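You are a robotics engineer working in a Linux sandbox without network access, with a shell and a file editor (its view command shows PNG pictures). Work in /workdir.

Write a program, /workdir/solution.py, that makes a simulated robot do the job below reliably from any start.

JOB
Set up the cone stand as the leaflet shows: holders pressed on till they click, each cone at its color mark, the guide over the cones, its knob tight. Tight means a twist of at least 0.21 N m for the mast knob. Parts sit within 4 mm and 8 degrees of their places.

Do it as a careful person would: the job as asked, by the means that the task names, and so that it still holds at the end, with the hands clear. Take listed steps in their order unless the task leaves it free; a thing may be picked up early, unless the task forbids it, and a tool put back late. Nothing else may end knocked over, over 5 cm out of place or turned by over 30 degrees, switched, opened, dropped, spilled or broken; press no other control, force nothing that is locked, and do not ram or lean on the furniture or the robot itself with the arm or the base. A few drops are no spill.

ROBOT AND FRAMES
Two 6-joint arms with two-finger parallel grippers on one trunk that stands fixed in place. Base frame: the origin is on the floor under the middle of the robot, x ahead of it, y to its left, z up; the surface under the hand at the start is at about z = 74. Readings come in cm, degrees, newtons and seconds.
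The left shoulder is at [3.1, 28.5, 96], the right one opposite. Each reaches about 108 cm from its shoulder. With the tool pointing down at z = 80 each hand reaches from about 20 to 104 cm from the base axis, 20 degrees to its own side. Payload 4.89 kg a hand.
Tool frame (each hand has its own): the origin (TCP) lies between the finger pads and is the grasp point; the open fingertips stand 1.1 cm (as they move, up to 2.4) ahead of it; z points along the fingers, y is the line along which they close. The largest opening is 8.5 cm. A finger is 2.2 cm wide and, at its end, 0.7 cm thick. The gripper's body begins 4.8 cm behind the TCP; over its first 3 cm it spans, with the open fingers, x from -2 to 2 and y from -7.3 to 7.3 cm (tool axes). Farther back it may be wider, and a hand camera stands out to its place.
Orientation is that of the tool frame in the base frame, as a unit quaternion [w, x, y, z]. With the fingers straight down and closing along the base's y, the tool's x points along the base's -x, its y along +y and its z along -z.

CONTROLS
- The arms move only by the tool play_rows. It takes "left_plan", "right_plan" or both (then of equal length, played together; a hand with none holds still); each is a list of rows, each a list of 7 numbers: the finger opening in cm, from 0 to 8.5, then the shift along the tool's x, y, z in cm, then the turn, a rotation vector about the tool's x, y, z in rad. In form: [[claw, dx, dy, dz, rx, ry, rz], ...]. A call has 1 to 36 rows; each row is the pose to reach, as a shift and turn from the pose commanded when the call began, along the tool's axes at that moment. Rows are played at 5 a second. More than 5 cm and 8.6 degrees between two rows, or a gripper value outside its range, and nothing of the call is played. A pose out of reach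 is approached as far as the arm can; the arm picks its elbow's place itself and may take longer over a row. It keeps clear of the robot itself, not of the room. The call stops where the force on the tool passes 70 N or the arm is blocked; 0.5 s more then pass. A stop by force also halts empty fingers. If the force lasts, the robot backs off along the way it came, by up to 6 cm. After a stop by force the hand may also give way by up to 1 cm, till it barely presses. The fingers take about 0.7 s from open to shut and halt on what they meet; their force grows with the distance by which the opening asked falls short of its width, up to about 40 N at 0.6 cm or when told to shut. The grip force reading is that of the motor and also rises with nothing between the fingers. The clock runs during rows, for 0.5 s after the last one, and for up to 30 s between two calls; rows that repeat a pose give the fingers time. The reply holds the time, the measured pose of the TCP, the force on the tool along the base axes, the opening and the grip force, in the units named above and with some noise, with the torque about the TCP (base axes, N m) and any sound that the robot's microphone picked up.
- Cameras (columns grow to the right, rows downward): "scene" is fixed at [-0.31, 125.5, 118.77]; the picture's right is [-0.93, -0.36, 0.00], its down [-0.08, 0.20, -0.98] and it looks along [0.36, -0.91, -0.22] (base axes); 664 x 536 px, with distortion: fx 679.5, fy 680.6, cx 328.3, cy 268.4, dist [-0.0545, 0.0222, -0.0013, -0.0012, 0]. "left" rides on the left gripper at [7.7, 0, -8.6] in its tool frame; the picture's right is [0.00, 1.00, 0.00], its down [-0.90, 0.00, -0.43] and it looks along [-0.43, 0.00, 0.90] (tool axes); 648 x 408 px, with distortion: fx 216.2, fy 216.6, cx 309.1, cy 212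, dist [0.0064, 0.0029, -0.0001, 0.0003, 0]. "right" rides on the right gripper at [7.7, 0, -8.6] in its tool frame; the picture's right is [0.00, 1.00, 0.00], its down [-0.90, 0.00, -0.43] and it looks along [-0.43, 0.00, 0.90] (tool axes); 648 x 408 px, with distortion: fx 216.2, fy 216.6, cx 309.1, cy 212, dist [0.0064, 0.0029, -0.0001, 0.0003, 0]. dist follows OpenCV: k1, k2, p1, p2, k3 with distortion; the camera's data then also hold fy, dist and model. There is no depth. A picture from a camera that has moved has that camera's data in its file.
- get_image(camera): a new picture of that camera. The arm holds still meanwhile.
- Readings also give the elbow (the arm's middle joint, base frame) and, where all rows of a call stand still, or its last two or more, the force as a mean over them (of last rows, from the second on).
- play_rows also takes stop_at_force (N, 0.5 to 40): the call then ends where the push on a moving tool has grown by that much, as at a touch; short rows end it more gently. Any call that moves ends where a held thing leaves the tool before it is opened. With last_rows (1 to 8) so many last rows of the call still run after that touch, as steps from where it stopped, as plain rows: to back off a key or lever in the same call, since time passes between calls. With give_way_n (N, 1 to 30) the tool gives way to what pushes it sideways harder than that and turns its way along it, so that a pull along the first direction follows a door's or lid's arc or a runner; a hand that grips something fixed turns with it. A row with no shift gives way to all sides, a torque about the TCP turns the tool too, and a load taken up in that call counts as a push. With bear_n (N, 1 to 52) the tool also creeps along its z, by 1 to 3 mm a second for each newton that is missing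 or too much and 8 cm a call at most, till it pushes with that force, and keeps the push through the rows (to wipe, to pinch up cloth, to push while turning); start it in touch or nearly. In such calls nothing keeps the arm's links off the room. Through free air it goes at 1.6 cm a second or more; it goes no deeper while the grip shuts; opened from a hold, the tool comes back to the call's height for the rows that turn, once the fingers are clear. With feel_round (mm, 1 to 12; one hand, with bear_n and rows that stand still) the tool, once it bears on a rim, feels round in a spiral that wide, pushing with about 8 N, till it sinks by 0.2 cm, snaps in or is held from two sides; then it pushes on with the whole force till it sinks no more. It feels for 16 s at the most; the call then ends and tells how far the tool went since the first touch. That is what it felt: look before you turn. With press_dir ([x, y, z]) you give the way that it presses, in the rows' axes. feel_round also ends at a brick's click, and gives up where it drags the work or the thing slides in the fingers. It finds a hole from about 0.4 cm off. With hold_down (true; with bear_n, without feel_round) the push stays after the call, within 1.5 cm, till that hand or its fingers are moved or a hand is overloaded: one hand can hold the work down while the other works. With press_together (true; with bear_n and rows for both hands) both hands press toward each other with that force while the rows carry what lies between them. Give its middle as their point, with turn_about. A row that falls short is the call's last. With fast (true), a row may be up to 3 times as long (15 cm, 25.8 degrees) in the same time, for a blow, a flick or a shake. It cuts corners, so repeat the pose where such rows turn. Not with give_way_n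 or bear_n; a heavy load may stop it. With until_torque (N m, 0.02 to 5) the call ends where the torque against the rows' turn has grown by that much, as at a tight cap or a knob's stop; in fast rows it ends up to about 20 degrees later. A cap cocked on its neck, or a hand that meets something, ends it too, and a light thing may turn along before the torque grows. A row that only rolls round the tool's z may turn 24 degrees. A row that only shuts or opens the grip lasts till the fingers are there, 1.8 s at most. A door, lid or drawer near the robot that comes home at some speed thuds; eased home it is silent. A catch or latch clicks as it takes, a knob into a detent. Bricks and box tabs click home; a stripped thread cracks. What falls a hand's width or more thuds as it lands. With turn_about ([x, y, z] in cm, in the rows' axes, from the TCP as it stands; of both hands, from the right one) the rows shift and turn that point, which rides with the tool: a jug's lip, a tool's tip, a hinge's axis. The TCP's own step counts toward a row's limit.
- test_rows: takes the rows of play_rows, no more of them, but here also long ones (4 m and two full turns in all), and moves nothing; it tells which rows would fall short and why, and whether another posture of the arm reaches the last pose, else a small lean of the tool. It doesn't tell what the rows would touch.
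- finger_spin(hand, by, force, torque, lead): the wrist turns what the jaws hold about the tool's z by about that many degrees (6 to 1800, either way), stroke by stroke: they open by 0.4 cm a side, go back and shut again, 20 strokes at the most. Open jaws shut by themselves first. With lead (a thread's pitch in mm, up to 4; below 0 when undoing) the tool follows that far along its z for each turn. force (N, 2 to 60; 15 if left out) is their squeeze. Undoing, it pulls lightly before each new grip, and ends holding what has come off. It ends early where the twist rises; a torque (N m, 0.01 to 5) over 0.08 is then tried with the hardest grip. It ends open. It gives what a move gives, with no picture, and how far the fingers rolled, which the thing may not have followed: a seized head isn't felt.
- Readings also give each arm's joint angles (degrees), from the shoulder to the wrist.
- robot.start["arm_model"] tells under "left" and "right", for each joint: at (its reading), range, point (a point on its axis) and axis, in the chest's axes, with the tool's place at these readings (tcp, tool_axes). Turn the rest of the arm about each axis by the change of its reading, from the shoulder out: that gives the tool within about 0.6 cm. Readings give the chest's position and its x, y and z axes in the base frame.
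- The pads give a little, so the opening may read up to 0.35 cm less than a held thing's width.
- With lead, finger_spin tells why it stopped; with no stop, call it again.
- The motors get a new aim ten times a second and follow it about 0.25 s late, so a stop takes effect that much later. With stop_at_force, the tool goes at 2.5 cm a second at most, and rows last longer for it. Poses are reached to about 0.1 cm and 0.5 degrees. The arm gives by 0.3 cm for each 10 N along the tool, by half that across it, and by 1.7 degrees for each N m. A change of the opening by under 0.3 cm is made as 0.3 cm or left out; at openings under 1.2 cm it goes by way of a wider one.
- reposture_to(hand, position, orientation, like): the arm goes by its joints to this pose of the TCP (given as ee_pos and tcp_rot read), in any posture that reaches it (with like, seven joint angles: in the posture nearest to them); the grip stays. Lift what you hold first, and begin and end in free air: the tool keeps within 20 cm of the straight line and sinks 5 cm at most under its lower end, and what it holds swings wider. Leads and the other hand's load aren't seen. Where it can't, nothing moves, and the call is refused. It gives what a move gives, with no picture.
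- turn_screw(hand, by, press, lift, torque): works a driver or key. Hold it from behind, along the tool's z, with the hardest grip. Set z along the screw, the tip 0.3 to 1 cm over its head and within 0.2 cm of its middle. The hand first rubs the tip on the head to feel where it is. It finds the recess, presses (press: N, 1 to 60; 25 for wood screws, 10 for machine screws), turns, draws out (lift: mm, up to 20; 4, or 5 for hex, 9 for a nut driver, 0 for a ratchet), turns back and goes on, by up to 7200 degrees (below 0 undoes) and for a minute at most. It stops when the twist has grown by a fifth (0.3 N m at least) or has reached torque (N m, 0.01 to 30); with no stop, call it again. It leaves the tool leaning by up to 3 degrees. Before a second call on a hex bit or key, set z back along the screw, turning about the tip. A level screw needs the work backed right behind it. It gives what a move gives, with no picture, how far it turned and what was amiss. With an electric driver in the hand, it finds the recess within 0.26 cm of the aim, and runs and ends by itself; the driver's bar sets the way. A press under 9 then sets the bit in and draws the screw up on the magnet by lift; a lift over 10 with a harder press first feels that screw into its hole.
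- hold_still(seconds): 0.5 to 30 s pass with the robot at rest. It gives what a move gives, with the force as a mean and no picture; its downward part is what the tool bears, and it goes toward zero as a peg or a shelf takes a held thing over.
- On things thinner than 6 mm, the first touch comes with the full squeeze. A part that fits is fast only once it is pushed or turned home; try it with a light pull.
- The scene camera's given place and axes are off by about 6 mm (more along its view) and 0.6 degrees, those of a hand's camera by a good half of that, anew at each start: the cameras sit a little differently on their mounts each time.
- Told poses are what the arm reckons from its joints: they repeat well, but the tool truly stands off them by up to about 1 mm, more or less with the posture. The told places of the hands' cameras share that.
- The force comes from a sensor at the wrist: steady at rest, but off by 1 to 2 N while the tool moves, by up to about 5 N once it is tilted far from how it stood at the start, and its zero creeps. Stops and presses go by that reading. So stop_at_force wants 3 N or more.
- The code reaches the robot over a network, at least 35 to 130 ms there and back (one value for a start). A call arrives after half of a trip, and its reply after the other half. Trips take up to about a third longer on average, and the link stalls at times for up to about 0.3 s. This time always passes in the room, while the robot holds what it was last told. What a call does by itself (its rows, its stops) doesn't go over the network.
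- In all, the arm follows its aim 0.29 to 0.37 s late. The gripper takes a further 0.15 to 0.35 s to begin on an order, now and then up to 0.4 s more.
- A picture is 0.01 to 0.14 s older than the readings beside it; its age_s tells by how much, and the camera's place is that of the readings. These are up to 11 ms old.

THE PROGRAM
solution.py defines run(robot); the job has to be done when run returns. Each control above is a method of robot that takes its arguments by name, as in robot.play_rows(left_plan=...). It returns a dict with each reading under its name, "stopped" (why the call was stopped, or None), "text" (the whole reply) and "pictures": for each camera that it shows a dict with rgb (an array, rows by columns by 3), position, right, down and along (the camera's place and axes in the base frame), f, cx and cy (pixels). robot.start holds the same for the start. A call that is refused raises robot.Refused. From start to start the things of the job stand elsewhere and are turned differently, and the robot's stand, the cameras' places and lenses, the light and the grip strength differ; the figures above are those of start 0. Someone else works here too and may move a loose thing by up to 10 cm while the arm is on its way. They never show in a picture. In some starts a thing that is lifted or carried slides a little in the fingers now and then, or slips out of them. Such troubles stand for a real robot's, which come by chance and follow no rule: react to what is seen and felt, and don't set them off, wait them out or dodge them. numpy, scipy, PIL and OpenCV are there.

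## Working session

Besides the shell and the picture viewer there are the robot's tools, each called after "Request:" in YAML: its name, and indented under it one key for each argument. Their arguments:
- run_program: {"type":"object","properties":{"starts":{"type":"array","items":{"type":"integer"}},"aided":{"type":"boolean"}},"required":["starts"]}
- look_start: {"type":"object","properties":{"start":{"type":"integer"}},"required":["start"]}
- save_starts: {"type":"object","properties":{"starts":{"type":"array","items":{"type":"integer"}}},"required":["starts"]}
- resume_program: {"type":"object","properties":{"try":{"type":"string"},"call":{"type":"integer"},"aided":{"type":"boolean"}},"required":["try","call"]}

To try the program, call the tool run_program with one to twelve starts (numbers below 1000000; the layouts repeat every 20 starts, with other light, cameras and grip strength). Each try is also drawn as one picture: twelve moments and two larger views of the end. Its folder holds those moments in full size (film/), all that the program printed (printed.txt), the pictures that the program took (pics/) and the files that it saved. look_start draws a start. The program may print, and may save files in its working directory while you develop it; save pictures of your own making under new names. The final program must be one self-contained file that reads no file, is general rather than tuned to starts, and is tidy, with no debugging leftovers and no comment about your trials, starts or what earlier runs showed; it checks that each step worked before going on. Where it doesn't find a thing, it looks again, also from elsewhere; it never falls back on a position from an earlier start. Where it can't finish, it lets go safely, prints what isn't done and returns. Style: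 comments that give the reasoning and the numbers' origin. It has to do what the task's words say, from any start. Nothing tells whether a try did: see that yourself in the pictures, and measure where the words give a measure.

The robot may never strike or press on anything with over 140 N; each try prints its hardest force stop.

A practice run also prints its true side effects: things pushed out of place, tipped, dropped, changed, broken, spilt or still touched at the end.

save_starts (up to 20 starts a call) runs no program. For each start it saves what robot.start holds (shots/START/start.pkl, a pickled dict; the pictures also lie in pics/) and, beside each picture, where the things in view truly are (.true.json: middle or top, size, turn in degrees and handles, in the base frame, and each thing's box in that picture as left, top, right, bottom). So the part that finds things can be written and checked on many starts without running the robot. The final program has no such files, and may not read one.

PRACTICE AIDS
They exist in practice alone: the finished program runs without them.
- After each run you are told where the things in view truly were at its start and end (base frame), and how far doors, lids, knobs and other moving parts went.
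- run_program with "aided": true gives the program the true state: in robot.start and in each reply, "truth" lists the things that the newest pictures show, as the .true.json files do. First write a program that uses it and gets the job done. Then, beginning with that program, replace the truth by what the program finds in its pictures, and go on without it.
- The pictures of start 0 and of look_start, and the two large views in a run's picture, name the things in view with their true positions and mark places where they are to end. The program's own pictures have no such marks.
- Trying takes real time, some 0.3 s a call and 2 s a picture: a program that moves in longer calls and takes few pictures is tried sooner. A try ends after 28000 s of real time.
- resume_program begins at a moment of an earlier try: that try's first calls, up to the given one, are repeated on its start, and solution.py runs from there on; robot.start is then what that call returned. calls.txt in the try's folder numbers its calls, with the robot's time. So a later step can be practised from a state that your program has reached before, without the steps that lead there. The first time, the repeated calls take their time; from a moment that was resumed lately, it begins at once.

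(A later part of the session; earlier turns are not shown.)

View /tmp/a.png

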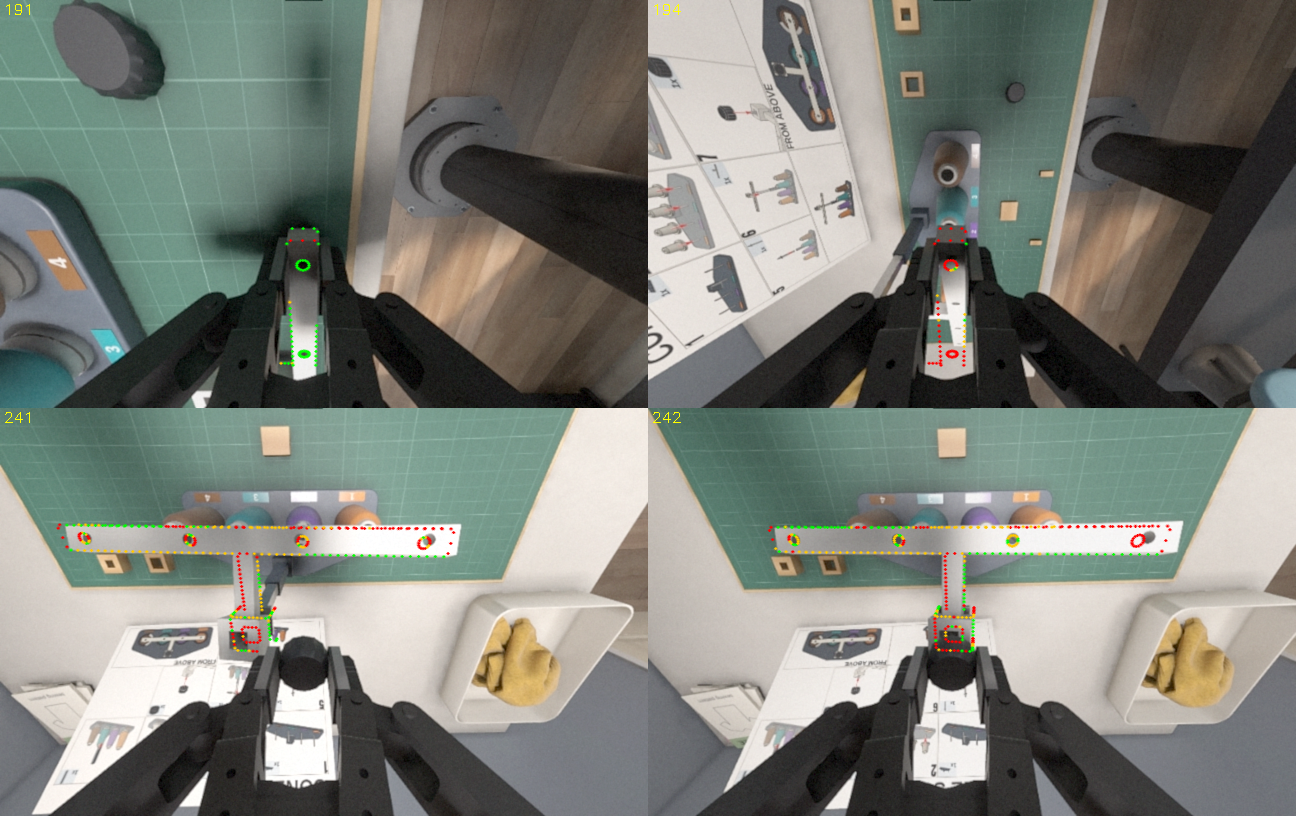

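```bash
cd /workdir/dev; wc -l *.py; cat build.sh; cat p1_geom.py p2_models.py
```

```text
    63 dv.py
     9 e1.py
    32 e2.py
    38 e3.py
    94 e4.py
    18 e5.py
   105 e6.py
     7 e7.py
    13 e8.py
    11 k1.py
    26 k2.py
    13 k3.py
     9 k4.py
     7 k5.py
     7 k6.py
    51 m0.py
    27 m1.py
    37 m2.py
    10 m3.py
    17 m4.py
    41 m5.py
    35 m5lib.py
    14 m6.py
    78 p1_geom.py
   283 p2_models.py
   329 p3_vision.py
   159 p4_hand.py
   380 p5_scene.py
   703 p6_job.py
    14 pk.py
    16 sheet.py
     8 sub.py
    21 t1.py
    17 t10.py
     7 t11.py
    10 t2.py
    12 t3.py
    12 t4.py
    66 t5.py
    14 t6.py
     5 t7.py
     9 t8.py
    14 t9.py
    32 x_drop.py
    39 x_hand.py
   102 x_log.py
    35 xlib.py
  3049 total
#!/bin/sh
cd /workdir/dev; cat p1_geom.py p2_models.py p3_vision.py p4_hand.py p5_scene.py p6_job.py "$@" > ../solution.py; python3 -m pyflakes ../solution.py 2>/dev/null | head; python3 -m py_compile ../solution.py
import itertools
from contextlib import suppress
from dataclasses import dataclass, replace
from functools import cached_property, lru_cache

import cv2
import numpy as np
from scipy.ndimage import gaussian_filter1d, minimum_filter
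from scipy.spatial.transform import Rotation

# ---------------------------------------------------------------- geometry (cm, degrees)

X, Y, Z = np.eye(3)


def unit(v):
    return v / np.maximum(np.linalg.norm(v, axis=-1, keepdims=True), 1e-9)


def turn(axis, degrees):
    return Rotation.from_rotvec(unit(np.asarray(axis, float)) * np.radians(degrees)).as_matrix()


def rotvec(R):
    return Rotation.from_matrix(R).as_rotvec()


def swing(a, b):
    """The shortest turn that takes direction a to direction b."""
    return turn(np.cross(a, b), angle(a, b))


def angle(a, b):
    return np.degrees(np.arccos(np.clip(unit(a) @ unit(b), -1, 1)))


def wrap(degrees, period=360.0):
    return (degrees + period / 2) % period - period / 2


def flat(v):
    """Length of a vector as seen from above."""
    return np.linalg.norm(np.asarray(v)[..., :2], axis=-1)


class Pose:
    """A place p and axes R. pose @ pose chains two, pose @ points moves points."""

    def __init__(self, p=(0, 0, 0), R=np.eye(3)):
        self.p, self.R = np.array(p, float), np.array(R, float)

    def __matmul__(self, other):
        if isinstance(other, Pose):
            return Pose(self.p + self.R @ other.p, self.R @ other.R)
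        return np.asarray(other, float) @ self.R.T + self.p

    def inv(self):
        return Pose(-self.R.T @ self.p, self.R.T)

    def shifted(self, d):
        return Pose(self.p + d, self.R)

    def nudged(self, twist):
        return Pose(self.p + twist[:3], Rotation.from_rotvec(twist[3:]).as_matrix() @ self.R)

    @property
    def yaw(self):
        return np.degrees(np.arctan2(self.R[1, 0] - self.R[0, 1], self.R[0, 0] + self.R[1, 1]))

    @property
    def up(self):
        return self.R[:, 2]

    @property
    def tilt(self):
        return angle(self.up, Z)


# ---------------------------------------------------------------- shapes of the kit

BRIGHT, DARK, EITHER = 1, -1, 0   # how the inner side of an edge compares with the outer side


def moved_edges(edges, pose):
    return np.hstack([pose @ edges[:, :3], edges[:, 3:6] @ pose.R.T, edges[:, 6:9] @ pose.R.T, edges[:, 9:]])


class Shape:
    """The edges of a part that show in a picture, and convex solids that say what it hides.

    Its origin is the middle of its foot, z is up, and x points to the back of the stand.
    """

    def __init__(self, spacing=0.3):
        self.spacing = spacing
        self.edges = np.zeros((0, 10))   # point, tangent, outward direction, polarity
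        self.barrels = []                # round flanks, whose outline depends on the viewpoint
        self.solids = []                 # each an array of planes n . x <= d
        self.hull = np.zeros((0, 3))     # points about 1.5 cm apart along the solids' borders

    def _add(self, points, tangents, outward, polarity):
        columns = [np.broadcast_to(a, points.shape) for a in (points, tangents, outward)]
        self.edges = np.vstack([self.edges, np.hstack([*columns, np.full((len(points), 1), polarity)])])

    def _border(self, a, b):
        self.hull = np.unique(np.vstack([self.hull, np.linspace(a, b, 2 + int(np.linalg.norm(b - a) / 1.5))]), axis=0)

    def line(self, a, b, outward, polarity=EITHER):
        a, b = np.array(a, float), np.array(b, float)
        n = max(3, int(np.linalg.norm(b - a) / self.spacing))
        margin = min(0.2 / np.linalg.norm(b - a), 0.25)   # corners are blurred, so keep off them
        self._add(a + np.linspace(margin, 1 - margin, n)[:, None] * (b - a), unit(b - a), outward, polarity)

    def outline(self, corners, z, polarity=EITHER):
        """A level polygon, corners counter-clockwise."""
        for a, b in zip(corners, corners[1:] + corners[:1]):
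            self.line((*a, z), (*b, z), unit(np.array([b[1] - a[1], a[0] - b[0], 0.0])), polarity)

    def circle(self, radius, z, polarity=EITHER, at=(0, 0)):
        a = np.linspace(0, 2 * np.pi, max(16, int(2 * np.pi * radius / self.spacing)), endpoint=False)
        out = np.stack([np.cos(a), np.sin(a), 0 * a], 1)
        self._add(out * radius + (*at, z), np.cross(Z, out), out, polarity)

    def solid(self, corners, z0, z1):
        planes = [(0, 0, 1, z1), (0, 0, -1, -z0)]
        for a, b in zip(corners, corners[1:] + corners[:1]):
            n = unit(np.array([b[1] - a[1], a[0] - b[0]], float))
            planes.append((*n, 0, n @ a))
            for ends in (((*a, z0), (*b, z0)), ((*a, z1), (*b, z1)), ((*a, z0), (*a, z1))):
                self._border(*np.array(ends, float))
        self.solids.append(np.array(planes, float))

    def prism(self, corners, z0, z1, top=EITHER, foot=None, uprights=None):
        """A solid with its top edges and, where a polarity is given, its foot and upright edges."""
        self.solid(corners, z0, z1)
        self.outline(corners, z1, top)
        if foot is not None:
            self.outline(corners, z0, foot)
        if uprights is not None:
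            for c in corners:
                self.line((*c, z0), (*c, z1), unit(np.append(c - np.mean(corners, 0), 0)), uprights)

    def barrel(self, r0, z0, r1, z1, polarity=EITHER, at=(0, 0)):
        """A round solid from radius r0 at height z0 to r1 at z1; polarity None leaves its outline out."""
        a = np.linspace(0, 2 * np.pi, 16, endpoint=False)
        n = unit(np.stack([np.cos(a), np.sin(a), np.full(16, (r0 - r1) / (z1 - z0))], 1))
        foot = np.stack([np.cos(a), np.sin(a), 0 * a], 1) * r0 * np.cos(np.pi / 16) + (*at, z0)
        self.solids.append(np.vstack([np.c_[n, (n * foot).sum(1)], (0, 0, 1, z1), (0, 0, -1, -z0)]))
        for out in np.stack([np.cos(a), np.sin(a), 0 * a], 1)[::2]:
            self._border(out * r0 + (*at, z0), out * r1 + (*at, z1))
        if polarity is not None:
            self.barrels.append((r0, z0, r1, z1, polarity, at))

    def join(self, other, pose):
        """Adds another shape that stands upright at that pose."""
        z = pose.p[2]
        self.edges = np.vstack([self.edges, moved_edges(other.edges, pose)])
        self.hull = np.vstack([self.hull, pose @ other.hull])
        self.barrels += [(r0, z0 + z, r1, z1 + z, polarity, (pose @ (*at, 0))[:2]) for r0, z0, r1, z1, polarity, at in other.barrels]
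        for planes in other.solids:
            normals = planes[:, :3] @ pose.R.T
            self.solids.append(np.c_[normals, planes[:, 3] + normals @ pose.p])

    @cached_property
    def ball(self):
        """Middle and radius of a ball round the solids."""
        middle = (self.hull.min(0) + self.hull.max(0)) / 2
        return middle, np.linalg.norm(self.hull - middle, axis=1).max()

    def edges_from(self, eye):
        """All edges, with the outlines of the round flanks as seen from eye (in the part's axes)."""
        found = [self.edges]
        for r0, z0, r1, z1, polarity, at in self.barrels:
            e = eye - (*at, 0)
            grazing = (r0 + (r1 - r0) * (e[2] - z0) / (z1 - z0)) / max(flat(e), 1e-6)
            if abs(grazing) < 0.95:
                t = np.linspace(0.08, 0.92, max(3, int((z1 - z0) / self.spacing)))[:, None]
                for a in np.arctan2(e[1], e[0]) + np.arccos(grazing) * np.array([1, -1]):
                    out = np.array([np.cos(a), np.sin(a), 0])
                    low, high = out * r0 + (*at, z0), out * r1 + (*at, z1)
                    rest = np.r_[unit(high - low), out, polarity]
                    found.append(np.hstack([low + t * (high - low), np.tile(rest, (len(t), 1))]))
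        return np.vstack(found)

    def entry(self, starts, rays):
        """After what share of its length each ray enters a solid, 1 if it doesn't (all in the part's axes)."""
        first = np.ones(len(rays))
        for planes in self.solids:
            rate = rays @ planes[:, :3].T
            rate = np.where(np.abs(rate) < 1e-9, 1e-9, rate)
            t = (planes[:, 3] - 0.015 - starts @ planes[:, :3].T) / rate   # 0.015: a part's own edges stay visible
            enter = np.where(rate < 0, t, 0).max(1)
            first = np.where(enter < np.minimum(np.where(rate > 0, t, 1).min(1), first), enter, first)
        return first

    def hides(self, eye, points):
        """Which of the points lie behind one of the solids, seen from eye (all in the part's axes)."""
        rays, (middle, radius) = points - eye, self.ball
        tangent = np.sum((middle - eye) ** 2) - radius ** 2
        if tangent > 0 and (unit(rays) @ (middle - eye) < np.sqrt(tangent)).all():   # all rays pass its ball
            return np.zeros(len(points), bool)
        return self.entry(eye, rays) < 1

    def gap(self, points):
        """How far the points lie outside the solids; near corners this errs on the small side."""
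        return np.min([(points @ planes[:, :3].T - planes[:, 3]).max(1) for planes in self.solids], 0)


def rectangle(x0, x1, y0, y1):
    return [(x0, y0), (x1, y0), (x1, y1), (x0, y1)]


def square(side, x=0.0, y=0.0):
    return rectangle(x - side / 2, x + side / 2, y - side / 2, y + side / 2)


# The sizes of the kit, measured in calibrated close-ups of the hand cameras (good to about 0.03 cm).
PIN_Y = (11.25, 3.75, -3.75, -11.25)   # marks 1 to 4; the base's origin lies in the middle of this row
PLATE_TOP, PIN_TOP = 1.6, 7.6
SOCKET_X, SOCKET_TOP = 6.4, 4.6
MARK_X = -4.0
HOLDER_TOP, FLANGE_TOP = 4.5, 0.5
CONE_TOP = 11.4
MAST_TOP, MAST_BORE = 14.0, 3.0
COLLAR_TOP, ROD_SHOULDER, ROD_TOP = 12.15, 14.25, 15.55
HUB_TOP, BAR_TOP = 2.2, 1.2
GUIDE_REST = 1.0                       # the guide lies on blocks this high
KNOB_TOP = 1.83
STAND_TOP = 29.0                       # when it is complete
BOARD_HALF, BOARD_THICK = np.array([16.0, 42.0]), 0.9


def board_shape():
    """The board that the kit is laid out on: a dark mat in a pale rim, 0.6 cm wide. Its origin is on top."""
    s, (x, y) = Shape(1.5), BOARD_HALF
    s.solid(rectangle(-x, x, -y, y), -BOARD_THICK, 0)
    s.outline(rectangle(0.6 - x, x - 0.6, 0.6 - y, y - 0.6), 0, DARK)
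    return s


def leaflet_shape():
    """An A3 sheet on its prop. Its origin is the middle of its lower edge."""
    s = Shape(1.0)
    s.solid(rectangle(0, 15, -21, 21), 0, 29.7)
    s.line((0, -21, 0), (0, 21, 0), -Z)
    for side in (1, -1):
        s.line((0, 21 * side, 0), (0, 21 * side, 29.7), Y * side, BRIGHT)
    return s


def base_shape():
    s = Shape(0.5)
    s.solid([(-4.9, -15.2), (4.0, -15.2), (8.4, -3.8), (8.4, 3.8), (4.0, 15.2), (-4.9, 15.2)], 0, PLATE_TOP)
    s.line((-4.95, -13.5, PLATE_TOP - 0.15), (-4.95, 13.5, PLATE_TOP - 0.15), -X)
    s.line((8.4, -3.2, PLATE_TOP), (8.4, 3.2, PLATE_TOP), X)
    for side in (1, -1):
        s.line((-3, 15.38 * side, PLATE_TOP), (2.6, 15.38 * side, PLATE_TOP), Y * side)
        s.line((4.63, 13.73 * side, PLATE_TOP), (8.03, 4.73 * side, PLATE_TOP), unit(np.array([9.0, 3.4 * side, 0])))
    s.spacing = 0.3
    s.prism(square(3.2, SOCKET_X), PLATE_TOP, SOCKET_TOP, uprights=EITHER)
    s.outline(square(1.86, SOCKET_X), SOCKET_TOP, DARK)
    for y in PIN_Y:
        z = PLATE_TOP + 0.05   # the marks are labels; their front edges blend with that of the plate
        s.line((MARK_X + 0.7, y - 2, z), (MARK_X + 0.7, y + 2, z), X)
        for side in (1, -1):
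            s.line((MARK_X - 0.7, y + 2 * side, z), (MARK_X + 0.7, y + 2 * side, z), Y * side)
        s.barrel(0.3, PLATE_TOP, 0.3, PIN_TOP - 0.7, at=(0, y))
    return s


def holder_shape(aloft=False):
    """On the board the flange's side is as dark as the mat; in the air it is as bright as its top."""
    s = Shape(0.25)
    s.barrel(2.4, 0, 2.4, FLANGE_TOP, None)
    s.barrel(1.72, FLANGE_TOP, 1.38, HOLDER_TOP - 0.3)
    s.barrel(1.38, HOLDER_TOP - 0.3, 1.15, HOLDER_TOP, None)
    s.circle(2.42, 0.03 if aloft else FLANGE_TOP, BRIGHT)
    s.circle(1.15, HOLDER_TOP)
    s.circle(0.3, HOLDER_TOP, DARK)
    return s


def cone_shape():
    s = Shape(0.3)
    s.barrel(2.25, 0, 2.2, 1.1, None)
    s.barrel(2.9, 1.1, 2.05, 9.8)
    s.barrel(1.25, 9.8, 1.15, CONE_TOP, None)
    s.circle(2.82, 1.25)
    s.circle(1.16, CONE_TOP)
    s.circle(0.81, CONE_TOP, DARK)
    s.circle(1.28, 10.5)
    return s


def mast_shape():
    s = Shape(0.3)
    s.prism(square(1.78), 0, MAST_TOP, foot=EITHER, uprights=EITHER)
    s.outline(square(1.22), MAST_TOP, DARK)
    return s


def rod_shape():
    s = Shape(0.25)
    s.prism(square(2.6), COLLAR_TOP - 0.2, COLLAR_TOP, foot=EITHER)
    s.prism(square(1.18), 0, ROD_SHOULDER, foot=EITHER, uprights=EITHER)
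    s.barrel(0.28, ROD_SHOULDER, 0.28, ROD_TOP)
    return s


def guide_shape():
    """A hub, an arm and a bar with four eyes, all flush at the foot."""
    s = Shape(0.3)
    s.prism(square(2.78), 0, HUB_TOP, uprights=EITHER)
    s.outline(square(2.7), 0)   # drawn in a little, so that it shows only when the guide lies on its back
    s.solid(rectangle(-SOCKET_X, -1.39, -0.7, 0.7), 0, BAR_TOP)
    for z in (0, HUB_TOP):
        s.outline(square(1.25), z, DARK)
    for side, z in itertools.product((1, -1), (0, BAR_TOP)):
        s.line((0.8 - SOCKET_X, 0.66 * side, z), (-1.4, 0.66 * side, z), Y * side)
    s.spacing = 0.5
    s.prism(rectangle(-SOCKET_X - 0.8, -SOCKET_X + 0.8, -12.8, 12.8), 0, BAR_TOP, BRIGHT, BRIGHT)
    for y, z in itertools.product(PIN_Y, (0, BAR_TOP)):
        s.circle(0.33, z, DARK, (-SOCKET_X, y))
    return s


def knob_shape():
    s = Shape(0.2)
    s.barrel(1.44, 0, 1.48, KNOB_TOP - 0.3, DARK)
    s.barrel(1.48, KNOB_TOP - 0.3, 1.2, KNOB_TOP, None)
    s.circle(1.42, 0.08, DARK)
    s.circle(1.2, KNOB_TOP)
    return s


def block_shape(z0, z1, *outlines):
    s = Shape()
    for corners in outlines:
        s.solid(corners, z0, z1)
    return s


def fingertip(opening):
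    """How far the fingertips stand ahead of the TCP: they swing on 5.7 cm links, from 1.1 (open) to 2.4."""
    return 2.4 - 5.715 + np.sqrt(5.715 ** 2 - (opening / 2 - 0.6) ** 2)


@lru_cache(8)
def gripper_shape(opening):
    """Solids for what the hand hides from its own camera; on the large side, as edges close to it mislead."""
    s, tip, w = Shape(), fingertip(opening), opening / 2
    for side in (1, -1):
        s.solid(rectangle(-1.2, 1.2, *sorted((side * (w - 0.12), side * (w + 1.0)))), tip - 3.9, tip + 0.1)
        s.solid(rectangle(-0.9, 0.9, *sorted((side * (w + 0.5), side * (w + 1.7)))), tip - 4.0, tip - 1.8)
        s.solid(rectangle(-1.5, 1.5, *sorted((side * (w + 0.3), side * (w + 3.4)))), -9.0, tip - 4.0)
        s.solid(rectangle(-2.1, 2.1, *sorted((side * (w + 0.1), side * (w + 1.8)))), -9.0, tip - 3.7)
    s.solid(rectangle(-2.1, 2.1, -w - 0.5, w + 0.5), -9.0, -5.3)
    s.solid(rectangle(-3.2, 3.2, -4.0, 4.0), -12.0, -6.3)
    return s
```

```bash
cd /workdir/dev; cat p3_vision.py p4_hand.py
```

```text
# ---------------------------------------------------------------- measuring in pictures

DIRECTIONS = 16   # into which edges are sorted for the search
REACHES = (6, 4, 3, 2, 1.5, 1.5)   # px across an edge that the rounds of a fit look for it
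ENOUGH = 25       # edge points that must show to tell whether a part is there


def camera_pose(picture):
    axes = np.stack([picture["right"], picture["down"], picture["along"]], 1)
    return Pose(picture["position"], Rotation.from_matrix(axes).as_matrix())


class View:
    """One picture, with the camera's place corrected by the calibrated error of its mount."""

    def __init__(self, picture, told, mount, hand):
        self.told, self.camera = told, told @ mount
        self.focal = np.array([picture["f"], picture.get("fy", picture["f"])])
        self.centre = np.array([picture["cx"], picture["cy"]])
        self.dist = picture.get("dist", np.zeros(5))
        self.rgb = np.asarray(picture["rgb"], np.float32)
        self.hand = hand   # (shape, pose) of the gripper, which is always in the picture

    def project(self, points):
        q = self.camera.inv() @ points
        depth = np.maximum(q[..., 2], 0.1)
        x, y = np.clip(q[..., 0] / depth, -3, 3), np.clip(q[..., 1] / depth, -3, 3)
        k1, k2, p1, p2, k3 = self.dist
        r = x * x + y * y
        radial = 1 + r * (k1 + r * (k2 + r * k3))
        bent = [x * radial + 2 * p1 * x * y + p2 * (r + 2 * x * x), y * radial + p1 * (r + 2 * y * y) + 2 * p2 * x * y]
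        return np.stack(bent, -1) * self.focal + self.centre

    def pixels(self, points):
        uv = np.clip(np.round(self.project(points)), 0, np.array(self.rgb.shape[1::-1]) - 1).astype(int)
        return uv[..., 1], uv[..., 0]

    def rays(self, uv):
        """The directions (base axes) in which the pixels look."""
        lens = np.array([(self.focal[0], 0, self.centre[0]), (0, self.focal[1], self.centre[1]), (0, 0, 1)])
        xy = cv2.undistortPoints(np.reshape(uv, (-1, 1, 2)).astype(float), lens, np.array(self.dist))[:, 0]
        return unit(np.c_[xy, np.ones(len(xy))]) @ self.camera.R.T

    def sight(self, screens=()):
        """For each pixel how far (up to 200) it sees before the hand or a screen is in the way; 0 at the border."""
        rows, columns = self.rgb.shape[:2]
        uv = np.mgrid[1.5:columns:4, 1.5:rows:4].T
        rays = 200 * self.rays(uv)
        shares = [shape.entry(pose.inv() @ self.camera.p, rays @ pose.R) for shape, pose in (self.hand, *screens)]
        return np.pad(np.kron(np.min(shares, 0).reshape(uv.shape[:2]), np.full((4, 4), 200))[4:rows - 4, 4:columns - 4], 4)

    @cached_property
    def beyond_hand(self):
        return self.sight() > 100

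    def shows(self, points, screens=()):
        """Which points lie in the picture and aren't hidden by the hand or by the (shape, pose) screens."""
        uv = self.project(points)
        seen = (points - self.camera.p) @ self.camera.R[:, 2] > 2
        seen &= ((uv > 4) & (uv < np.array(self.rgb.shape[1::-1]) - 5)).all(1)
        for shape, pose in (self.hand, *screens):
            back = pose.inv()
            seen[seen] = ~shape.hides(back @ self.camera.p, back @ points[seen])
        return seen

    def sample(self, uv, image=None):
        uv = np.asarray(uv, np.float32)
        return cv2.remap(self.rgb if image is None else image, uv[..., 0], uv[..., 1], cv2.INTER_LINEAR,
                         borderMode=cv2.BORDER_REPLICATE)

    def edges(self, shape, pose):
        """The edges (base frame) that the shape turns to the camera."""
        eye = pose.inv() @ self.camera.p
        edges = shape.edges_from(eye)
        return moved_edges(edges[~shape.hides(eye, edges[:, :3])], pose)

    def trace(self, edges):
        """The edges' places, directions and outward normals in the picture."""
        uv, ahead, outside = self.project(edges[:, :3] + 0.01 * np.array([0 * edges[:, :3], edges[:, 3:6], edges[:, 6:9]]))
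        along = unit(ahead - uv)
        normal = along[:, ::-1] * (1, -1)
        return uv, along, normal * np.where(((outside - uv) * normal).sum(1) < 0, -1, 1)[:, None]

    def match(self, shape, pose, reach, screens=()):
        """Looks across each visible edge of the shape, up to reach pixels, for its edge in the picture.

        Returns the edges, their normals in the picture, how far off the edge was found, and a weight
        from 0 (none found) to 1 (a clear one).
        """
        edges = self.edges(shape, pose)
        edges = edges[self.shows(edges[:, :3], screens)]
        uv, along, normal = self.trace(edges)
        if not len(edges):
            return edges, normal, np.zeros(0), np.zeros(0)
        steps = np.arange(-np.ceil(reach) - 2, np.ceil(reach) + 2.1, 0.5)
        across = uv[:, None] + steps[:, None] * normal[:, None]
        profile = np.mean([self.sample(across + k * along[:, None]) for k in (-1, 0, 1)], 0)
        slope = 2 * gaussian_filter1d(profile, 1.2, axis=1, order=1, mode="nearest")
        polarity = edges[:, 9:10]
        strength = np.where(polarity == EITHER, np.sqrt((slope ** 2).mean(2)), -polarity * slope.mean(2))
        # Contrast counts against the brightness nearby, so that an edge in shadow is as good as one in the light.
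        contrast = strength / (gaussian_filter1d(profile.mean(2), 3, axis=1, mode="nearest") + 30)
        clarity = np.clip((contrast - 0.012) / 0.05, 0, 1)
        peak = (strength >= np.roll(strength, 1, 1)) & (strength > np.roll(strength, -1, 1)) & (np.abs(steps) <= reach)
        merit = peak * clarity * np.sqrt(np.maximum(contrast, 0)) * np.exp(-(steps / reach) ** 2)
        row, best = np.arange(len(uv)), np.clip(merit.argmax(1), 1, len(steps) - 2)
        a, b, c = (strength[row, best + k] for k in (-1, 0, 1))
        offset = steps[best] + 0.5 * np.clip(0.5 * (a - c) / np.minimum(a - 2 * b + c, -1e-6), -1, 1)
        return edges, normal, offset, clarity[row, best] * (merit[row, best] > 0)

    @cached_property
    def edge_maps(self):
        """How clear an edge lies within 2 px of each pixel (0 to 255), by [polarity matters, its normal's direction]."""
        smooth = cv2.GaussianBlur(self.rgb, (0, 0), 0.8)
        du, dv = cv2.Sobel(smooth, -1, 1, 0, scale=1 / 8), cv2.Sobel(smooth, -1, 0, 1, scale=1 / 8)
        level = cv2.GaussianBlur(smooth.mean(2), (0, 0), 1.5) + 30
        steepest = np.sqrt((du ** 2 + dv ** 2).mean(2))
        maps = np.zeros((2, DIRECTIONS, *level.shape), np.uint8)
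        for k in range(DIRECTIONS):
            a = 2 * np.pi * k / DIRECTIONS
            slope = du * float(np.cos(a)) + dv * float(np.sin(a))
            either = np.sqrt((slope ** 2).mean(2))
            for matters, strength in enumerate((either, -slope.mean(2))):
                clarity = np.clip((strength / level - 0.012) / 0.06, 0, 1) * (either > 0.92 * steepest)
                maps[matters, k] = 255 * cv2.GaussianBlur(cv2.dilate(clarity, np.ones((3, 3))), (0, 0), 0.8)
        return maps

    def votes(self, shape, pose, shifts, sight):
        """For each shift of the pose the sum of clarity along the shape's edges, and how many points that sums."""
        edges = self.edges(shape, pose)
        edges = edges[np.linspace(0, len(edges) - 1, min(len(edges), 80)).astype(int)]
        normal = self.trace(edges)[2] * np.where(edges[:, 9:10] == DARK, -1, 1)
        direction = np.round(np.arctan2(normal[:, 1], normal[:, 0]) / (2 * np.pi) * DIRECTIONS).astype(int) % DIRECTIONS
        points = edges[:, :3] + shifts[:, None]
        v, u = self.pixels(points)
        seen = sight[v, u] > np.linalg.norm(points - self.camera.p, axis=2) - 0.3
        return (seen * self.edge_maps[(edges[:, 9] != EITHER).astype(int), direction, v, u]).sum(1) / 255, seen.sum(1)

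    @cached_property
    def segments(self):
        """The rays (base axes) to both ends of each straight edge of 15 px or more, found in red and in blue."""
        detector, ends = cv2.createLineSegmentDetector(cv2.LSD_REFINE_STD, 0.8, 0.6, 1.0), [np.zeros((0, 2, 2))]
        for channel in (0, 2):
            found = detector.detect(np.uint8(255 * np.sqrt(self.rgb[..., channel] / 255)))[0]
            ends += [] if found is None else [found.reshape(-1, 2, 2)]
        ends = np.vstack(ends)
        u, v = ends.mean(1).astype(int).T
        ends = ends[(np.linalg.norm(ends[:, 1] - ends[:, 0], axis=1) > 15) & self.beyond_hand[v, u]]
        return self.rays(ends).reshape(-1, 2, 3) if len(ends) else np.zeros((0, 2, 3))

    def clarity(self, points, directions):
        """How clear an edge is seen at the points along the directions (0 to 1), or 0.3 where the hand is in the way."""
        du, dv = np.moveaxis(self.project(points + 0.01 * directions) - self.project(points), -1, 0)
        normal = np.round(np.arctan2(du, -dv) / (2 * np.pi) * DIRECTIONS).astype(int) % DIRECTIONS
        v, u = self.pixels(points)
        return np.where(self.beyond_hand[v, u], self.edge_maps[0, normal, v, u] / 255, 0.3)

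    def gradient(self, points, normal):
        """Pixels along the normal for each cm that the points move (base axes)."""
        uv = self.project(points)
        return np.stack([((self.project(points + 0.01 * a) - uv) * normal).sum(1) for a in (X, Y, Z)], 1) / 0.01


class Belief:
    """What is known of a pose before looking.

    sigma is in cm and degrees, along and about the given axes; the shifts are those of pivot, a point of the part.
    """

    def __init__(self, pose, sigma, axes=np.eye(3), pivot=(0, 0, 0)):
        self.pose = pose
        at_pivot = np.eye(6)
        at_pivot[:3, 3:] = np.cross(np.eye(3), pose.R @ pivot).T
        scaled = at_pivot.T @ np.kron(np.eye(2), axes) / np.r_[sigma[:3], np.radians(sigma[3:])]
        self.information = scaled @ scaled.T

    def pull(self, pose):
        return self.information @ np.r_[self.pose.p - pose.p, rotvec(self.pose.R @ pose.R.T)]


EDGE_NOISE = 0.6   # px; more than one edge point's scatter, since neighbours share their errors


def edge_rows(view, shape, pose, reach, screens):
    """One weighted linear equation for each edge found: by the part's twist, by the camera's, and the misfit."""
    edges, normal, offset, weight = view.match(shape, pose, reach, screens)
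    points = edges[:, :3]
    g = view.gradient(points, normal)
    w = np.sqrt(weight / (1 + (offset / (0.3 * reach)) ** 2) ** 2) / (EDGE_NOISE * max(1, reach / 2))
    by_part = np.hstack([g, np.cross(points - pose.p, g)])
    by_camera = -np.hstack([g @ view.told.R, np.cross(points - view.camera.p, g) @ view.told.R])
    return by_part * w[:, None], by_camera * w[:, None], offset * w


def fit(shape, belief, views, screens=(), reaches=REACHES, start=None):
    """Moves a shape till its edges lie on those in the pictures (Gauss-Newton, with a narrowing search)."""
    pose = start or belief.pose
    for reach in reaches:
        H, b = belief.information.copy(), belief.pull(pose)
        for view in views:
            J, _, misfit = edge_rows(view, shape, pose, reach, screens)
            H, b = H + J.T @ J, b + J.T @ misfit
        pose = pose.nudged(np.linalg.solve(H, b))
    return pose


def support(shape, pose, views, screens=()):
    """For each visible edge point how well the pictures bear it out to within a pixel, from 0 to 1."""
    hits = []
    for view in views:
        slack = np.hypot(0.9, 0.06 * view.focal[0] / np.linalg.norm(view.camera.p - pose.p))   # and 0.06 cm of the shape
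        _, _, offset, weight = view.match(shape, pose, 2 * slack, screens)
        hits.append(np.minimum(2 * weight, 1) * np.exp(-(offset / slack) ** 2))
    return np.concatenate(hits)


def agreement(shape, pose, views, screens=()):
    """The share of the visible edge points that the pictures bear out, lowered where there are few."""
    hits = support(shape, pose, views, screens)
    return hits.sum() / max(len(hits), ENOUGH)


def tally(shape, pose, shifts, views, sights):
    """For each shift of the pose the mean clarity along the shape's edges, lowered where little of it shows."""
    sums, counts = zip(*(view.votes(shape, pose, shifts, sight) for view, sight in zip(views, sights)))
    return sum(sums) / np.maximum(sum(counts), 30 * len(views))


def search(shape, ways, middle, half, views, screens=(), settle=None):
    """Yields, likeliest first, poses of a shape that rests in one of the ways (poses) within half (x, y) of middle.

    settle(way, places) may give the height that it takes at each place, or nan where it wouldn't stay.
    """
    top = middle + Z * max((way @ shape.hull)[:, 2].max() for way in ways)
    step = 3 * min(np.linalg.norm(view.camera.p - top) / view.focal[0] for view in views)   # edge_maps forgives 2 px
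    n = 16   # which edges face a camera is worked out once for a tile of n by n places
    nx, ny = np.ceil(2 * np.array(half) / (step * n)).astype(int)
    cells = np.moveaxis(np.mgrid[:nx * n, :ny * n, :1], 0, -1).reshape(nx, n, ny, n, 3).swapaxes(1, 2).reshape(-1, n * n, 3)
    tiles, found = middle + step * (cells - cells.mean((0, 1))), []
    sights = [view.sight(screens) for view in views]
    for way in ways:
        if settle:
            tiles[..., 2] = settle(way, tiles)
        for places in tiles:
            places = places[~np.isnan(places[:, 2])]
            if len(places):
                typical = np.median(places, 0)
                scores = tally(shape, way.shifted(typical), places - typical, views, sights)
                found += [(scores[k], way, places[k]) for k in np.argsort(-scores)[:12]]
    told = []
    for _, way, place in sorted(found, key=lambda item: -item[0])[:600]:
        pose = way.shifted(place)
        if all(flat(pose.p - other.p) > 1.2 or angle(pose.up, other.up) > 40 for other in told):
            told.append(pose)
            yield pose


def straight_edges(views, unexplained):
    """Yields both ends of straight edges in space, longest and clearest first, where unexplained(points) holds.

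    Each edge of one picture is cut with the plane of each edge of another; the rest of the pictures tell which pairs are real.
    """
    found = []
    for a, b in itertools.permutations(views, 2):
        planes = unit(np.cross(b.segments[:, 0], b.segments[:, 1]))
        depth = planes @ (b.camera.p - a.camera.p) / (a.segments @ planes.T + 1e-9)
        i, j = np.nonzero(((depth > 8) & (depth < 60)).all(1))
        ends = a.camera.p + depth[i, :, j][..., None] * a.segments[i]
        along = np.einsum("nek,nk->ne", unit(ends - b.camera.p) - b.segments[j, :1], b.segments[j, 1] - b.segments[j, 0])
        along /= np.sum((b.segments[j, 1] - b.segments[j, 0]) ** 2, 1)[:, None]
        overlap = np.ptp(np.clip(along, 0, 1), axis=1) / np.maximum(np.ptp(along, axis=1), 1e-6)
        crossing = np.linalg.norm(np.cross(unit(np.cross(a.segments[i, 0], a.segments[i, 1])), planes[j]), axis=1)
        length = np.linalg.norm(ends[:, 1] - ends[:, 0], axis=1)
        found.append(ends[(overlap > 0.5) & (crossing > 0.12) & (length > 3) & (length < 27)])
    ends = np.vstack(found)
    span = ends[:, 1:] - ends[:, :1]
    points = ends[:, :1] + np.linspace(0.05, 0.95, 10)[:, None] * span
    new = unexplained(points.reshape(-1, 3)).reshape(-1, 10).mean(1)
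    clarity = np.sort([view.clarity(points, span).mean(1) + 0.1 for view in views], 0)[-3:].prod(0) ** (2 / 3)
    merit = (new > 0.6) * new * clarity * np.sqrt(np.minimum(np.linalg.norm(span[:, 0], axis=1), 12))
    while merit.any():
        first, last = ends[merit.argmax()]
        yield first, last
        merit[(np.linalg.norm(np.cross(ends - first, unit(last - first)), axis=2) < 0.7).all(1)] = 0


def search_along(shape, spines, edges, views, screens):
    """Yields, likeliest first, poses that lay one of the shape's spines (long edges, by their ends) on an edge in space."""
    found, sights = [], [view.sight(screens) for view in views]
    for first, last in edges:
        poses, direction = [], unit(last - first)
        for (a, b), sense, roll in itertools.product(np.array(spines, float), (1, -1), range(0, 360, 30)):
            R = turn(direction, roll) @ swing(sense * (b - a), direction)
            slack = abs(np.linalg.norm(b - a) - np.linalg.norm(last - first)) / 2 + 1
            pose, shifts = Pose((first + last - R @ (a + b)) / 2, R), np.outer(np.arange(-slack, slack, 0.3), direction)
            scores = tally(shape, pose, shifts, views, sights)
            poses.append((scores.max(), pose.shifted(shifts[scores.argmax()])))
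        found += sorted(poses, key=lambda item: -item[0])[:3]
    return (pose for _, pose in sorted(found, key=lambda item: -item[0]))


def calibrate(views, things, mount):
    """Finds the error of a hand camera's mount from parts that it saw under several rolls and tilts.

    things is a list of (shape, belief); the parts' poses are refined along with the mount.
    """
    poses = [belief.pose for _, belief in things]
    as_told = Belief(Pose(), (0.5, 0.5, 0.5, 0.5, 0.5, 0.5))   # the mount is off by some mm and tenths of a degree
    for reach in (12, 10, 8, 8, 6, 4, 3, 2, 2, 1.5, 1.5):
        H, b = np.zeros((6 + 6 * len(things),) * 2), np.zeros(6 + 6 * len(things))
        H[:6, :6], b[:6] = as_told.information, as_told.pull(mount)
        for k, (shape, belief) in enumerate(things):
            own = np.arange(6 * k + 6, 6 * k + 12)
            H[np.ix_(own, own)], b[own] = belief.information, belief.pull(poses[k])
            both = np.r_[:6, own]
            for view in views:
                view.camera = view.told @ mount
                by_part, by_camera, misfit = edge_rows(view, shape, poses[k], reach, ())
                J = np.hstack([by_camera, by_part])
                H[np.ix_(both, both)] += J.T @ J
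                b[both] += J.T @ misfit
        step = np.linalg.solve(H, b).reshape(-1, 6)
        mount = mount.nudged(step[0])
        poses = [pose.nudged(twist) for pose, twist in zip(poses, step[1:])]
    for view in views:
        view.camera = view.told @ mount
    return mount, poses


# ---------------------------------------------------------------- the hands

DOWN = np.diag([-1.0, 1.0, -1.0])   # fingers straight down, the camera on the robot's side


class Trouble(Exception):
    """A step didn't work out; the text says what was seen or felt."""


class Impasse(Exception):
    """Trouble that another try wouldn't mend."""


def tool_axes(yaw=0.0, lean=0.0):
    """Fingers down, their tips leaning away from the camera by lean, all turned about the vertical by yaw."""
    return turn(Z, yaw) @ turn(Y, -lean) @ DOWN


def heading(tool):
    return Pose(R=tool.R @ DOWN).yaw


def roll_and_rest(a, b):
    """The turn from tool pose a to b: about the vertical (by way of heading 0, not through the wrist's stop), and the rest."""
    roll = heading(b) - heading(a)
    return roll, rotvec(a.R.T @ turn(Z, -roll) @ b.R)


def between(a, b, t):
    roll, rest = roll_and_rest(a, b)
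    return Pose(a.p + t * (b.p - a.p), turn(Z, t * roll) @ a.R @ Rotation.from_rotvec(t * rest).as_matrix())


def line(a, b, step):
    """Tool poses from a (left out) to b, within the 8.6 degrees that a row may turn."""
    roll, rest = roll_and_rest(a, b)
    n = int(np.ceil(max(np.linalg.norm(b.p - a.p) / step, (abs(roll) + np.degrees(np.linalg.norm(rest))) / 8, 1)))
    return [between(a, b, k / n) for k in range(1, n + 1)]


def hand_balls(opening):
    """Balls (x, y, z, radius in the tool frame) that enclose the fingers, the body, the camera and the wrist."""
    tip, w = fingertip(opening), opening / 2
    balls = [(0, 0, -8, 4.2), (0, 0, -12, 4.5), (0, 0, -17, 5.0), (0, 0, -24.2, 6.5),
             (8.2, 0, -9.7, 3.2), (4.5, 0, -12, 2.5), (-4.5, 0, -12, 2.0)]
    for s in (1, -1):
        balls += [(x, s * (w + y), tip, 0.05) for x in (-1.1, 0, 1.1) for y in (0, 0.7)]
        balls += [(x, s * (w + 0.4), tip - z, 0.7) for x in (-0.6, 0.6) for z in (0.9, 1.8)]
        balls += [(0, s * (w + 0.7), tip - 3, 1.4), (0, s * (w + 1.3), tip - 5, 2.0), (0, s * (w + 1.0), -6, 2.3)]
    return np.array(balls, float)


FOREARM_RADII = (6, 7.5, 6, 6, 6)   # of the balls about Hand.forearm


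class Hand:
    """One arm with its gripper and camera. Poses are in a frame that both hands agree on."""

    def __init__(self, robot, side):
        self.robot, self.side = robot, side
        self.outward = 1 if side == "left" else -1
        self.shoulder = np.add(robot.start["chest position"], robot.start["arm_model"][side]["point"][0])
        self.mount = Pose()          # the error of the camera's mount
        self.bias = np.zeros(3)      # what this arm reads more than the common frame
        self.opening = 8.5           # as asked; width is as measured
        self.gripped = 0.0           # the width at the last grip
        self.clicked = False         # whether a click was heard since this was last cleared
        self.read(robot.start)
        self.picture = robot.start["pictures"][side]              # the latest
        self.eye = self.pose.inv() @ camera_pose(self.picture)    # the camera in the tool frame

    def read(self, reply):
        w, x, y, z = reply[self.side + "_tcp_rot"]
        self.pose = Pose(reply[self.side + "_ee_pos"] - self.bias, Rotation.from_quat([x, y, z, w]).as_matrix())
        self.width = reply[self.side + "_width"]
        self.force, self.torque = np.array(reply[self.side + "_force"]), np.array(reply[self.side + "_ft_torque"])
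        self.stopped = reply["stopped"]
        self.clicked |= "snap" in reply["text"] or "click" in reply["text"]

    def wrist(self, tool):
        """The middle of the joint that ends the forearm, and the share of the arm's length that it takes.

        From arm_model: the last two axes meet 24.2 behind the TCP, 13.4 inward of the arm's plane and
        10 from that joint; upper arm and forearm are 81.7 together.
        """
        w = tool.p - 24.2 * tool.up - self.shoulder
        bearing = np.arctan2(w[1], w[0]) + self.outward * np.arcsin(min(13.4 / flat(w), 1))
        across = np.array([-np.sin(bearing), np.cos(bearing), 0])
        link = unit(np.cross(across, tool.up))
        joint = w + 10 * link - (w @ across) * across
        rolled_too_far = max(angle(link, tool.R[:, 0]), abs(heading(tool) - np.degrees(bearing))) > 160   # stops: 175
        return self.shoulder + joint, np.inf if rolled_too_far else np.linalg.norm(joint) / 81.7

    def forearm(self, tool):
        """Points from the wrist up the forearm (39.2 long), with the elbow raised on the upper arm (42.5)."""
        joint = self.wrist(tool)[0]
        span = joint - self.shoulder
        length = min(np.linalg.norm(span), 81.6)
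        bend = np.degrees(np.arccos((length ** 2 + 39.2 ** 2 - 42.5 ** 2) / (2 * length * 39.2)))
        return [(tool.p - 24.2 * tool.up + joint) / 2, *(joint - np.outer((0, 9, 17, 25), turn(np.cross(Z, span), bend) @ unit(span)))]

    def reaches(self, *tools, stretch=0.975):
        """By default the elbow must stay bent by 25 degrees; straighter, the arm no longer moves finely."""
        return all(self.wrist(tool)[1] < stretch for tool in tools)

    def play(self, tools, **options):
        """Goes through the tool poses, till the end or a stop."""
        per_call = 36 if abs(heading(tools[-1]) - heading(self.pose)) < 150 else 18   # rotation vectors end at 180
        for first in range(0, len(tools), per_call):
            steps = [self.pose.inv() @ tool for tool in tools[first:first + per_call]]
            rows = [[float(v) for v in (self.opening, *step.p, *rotvec(step.R))] for step in steps]
            try:
                self.read(self.robot.play_rows(**{self.side + "_plan": rows}, **options))
            except self.robot.Refused as refusal:
                raise Trouble(f"a move was refused ({refusal})") from refusal
            if self.stopped:
                return

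    def move(self, goal, step=3.5):
        """A straight move through what should be free air."""
        self.play(line(self.pose, goal, step) + [goal])
        if self.stopped or np.linalg.norm(self.pose.p - goal.p) > 1:
            raise Trouble(self.stopped.split(";")[0] if self.stopped else f"the {self.side} hand fell short")

    def feel(self, shift, force):
        """Moves by shift or till the push has grown by force."""
        self.play(line(self.pose, self.pose.shifted(shift), 0.4), stop_at_force=force)

    def press(self, direction, force, seconds):
        self.play([self.pose] * int(5 * seconds), bear_n=force, press_dir=[float(v) for v in direction @ self.pose.R])

    def relax(self, free):
        """Gives way till the force is that of free air, so that the hand doesn't spring when it lets go."""
        for _ in range(5):
            load = self.force - free
            if np.linalg.norm(load) < 2.5:
                return
            along = load @ self.pose.up * self.pose.up   # the arm gives 0.03 cm/N along the tool, half of that across
            self.play(line(self.pose, self.pose.shifted(0.02 * (load + along)), 1))

    def jaws(self, opening):
        self.opening = opening
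        self.play([self.pose] * 2)

    def holds(self):
        return self.opening == 0 and abs(self.width - self.gripped) < 0.7

    def wait(self, seconds):
        self.read(self.robot.hold_still(seconds=seconds))

    def view_from(self, tool):
        return View(self.picture, tool @ self.eye, self.mount, (gripper_shape(self.width), tool))

    def look(self):
        """The camera's axes are told more finely than the tool's, the tool's place more truly than the camera's."""
        self.picture = self.robot.get_image(camera=self.side)["pictures"][self.side]
        self.pose = Pose(self.pose.p, camera_pose(self.picture).R @ self.eye.R.T)
        return self.view_from(self.pose)
```

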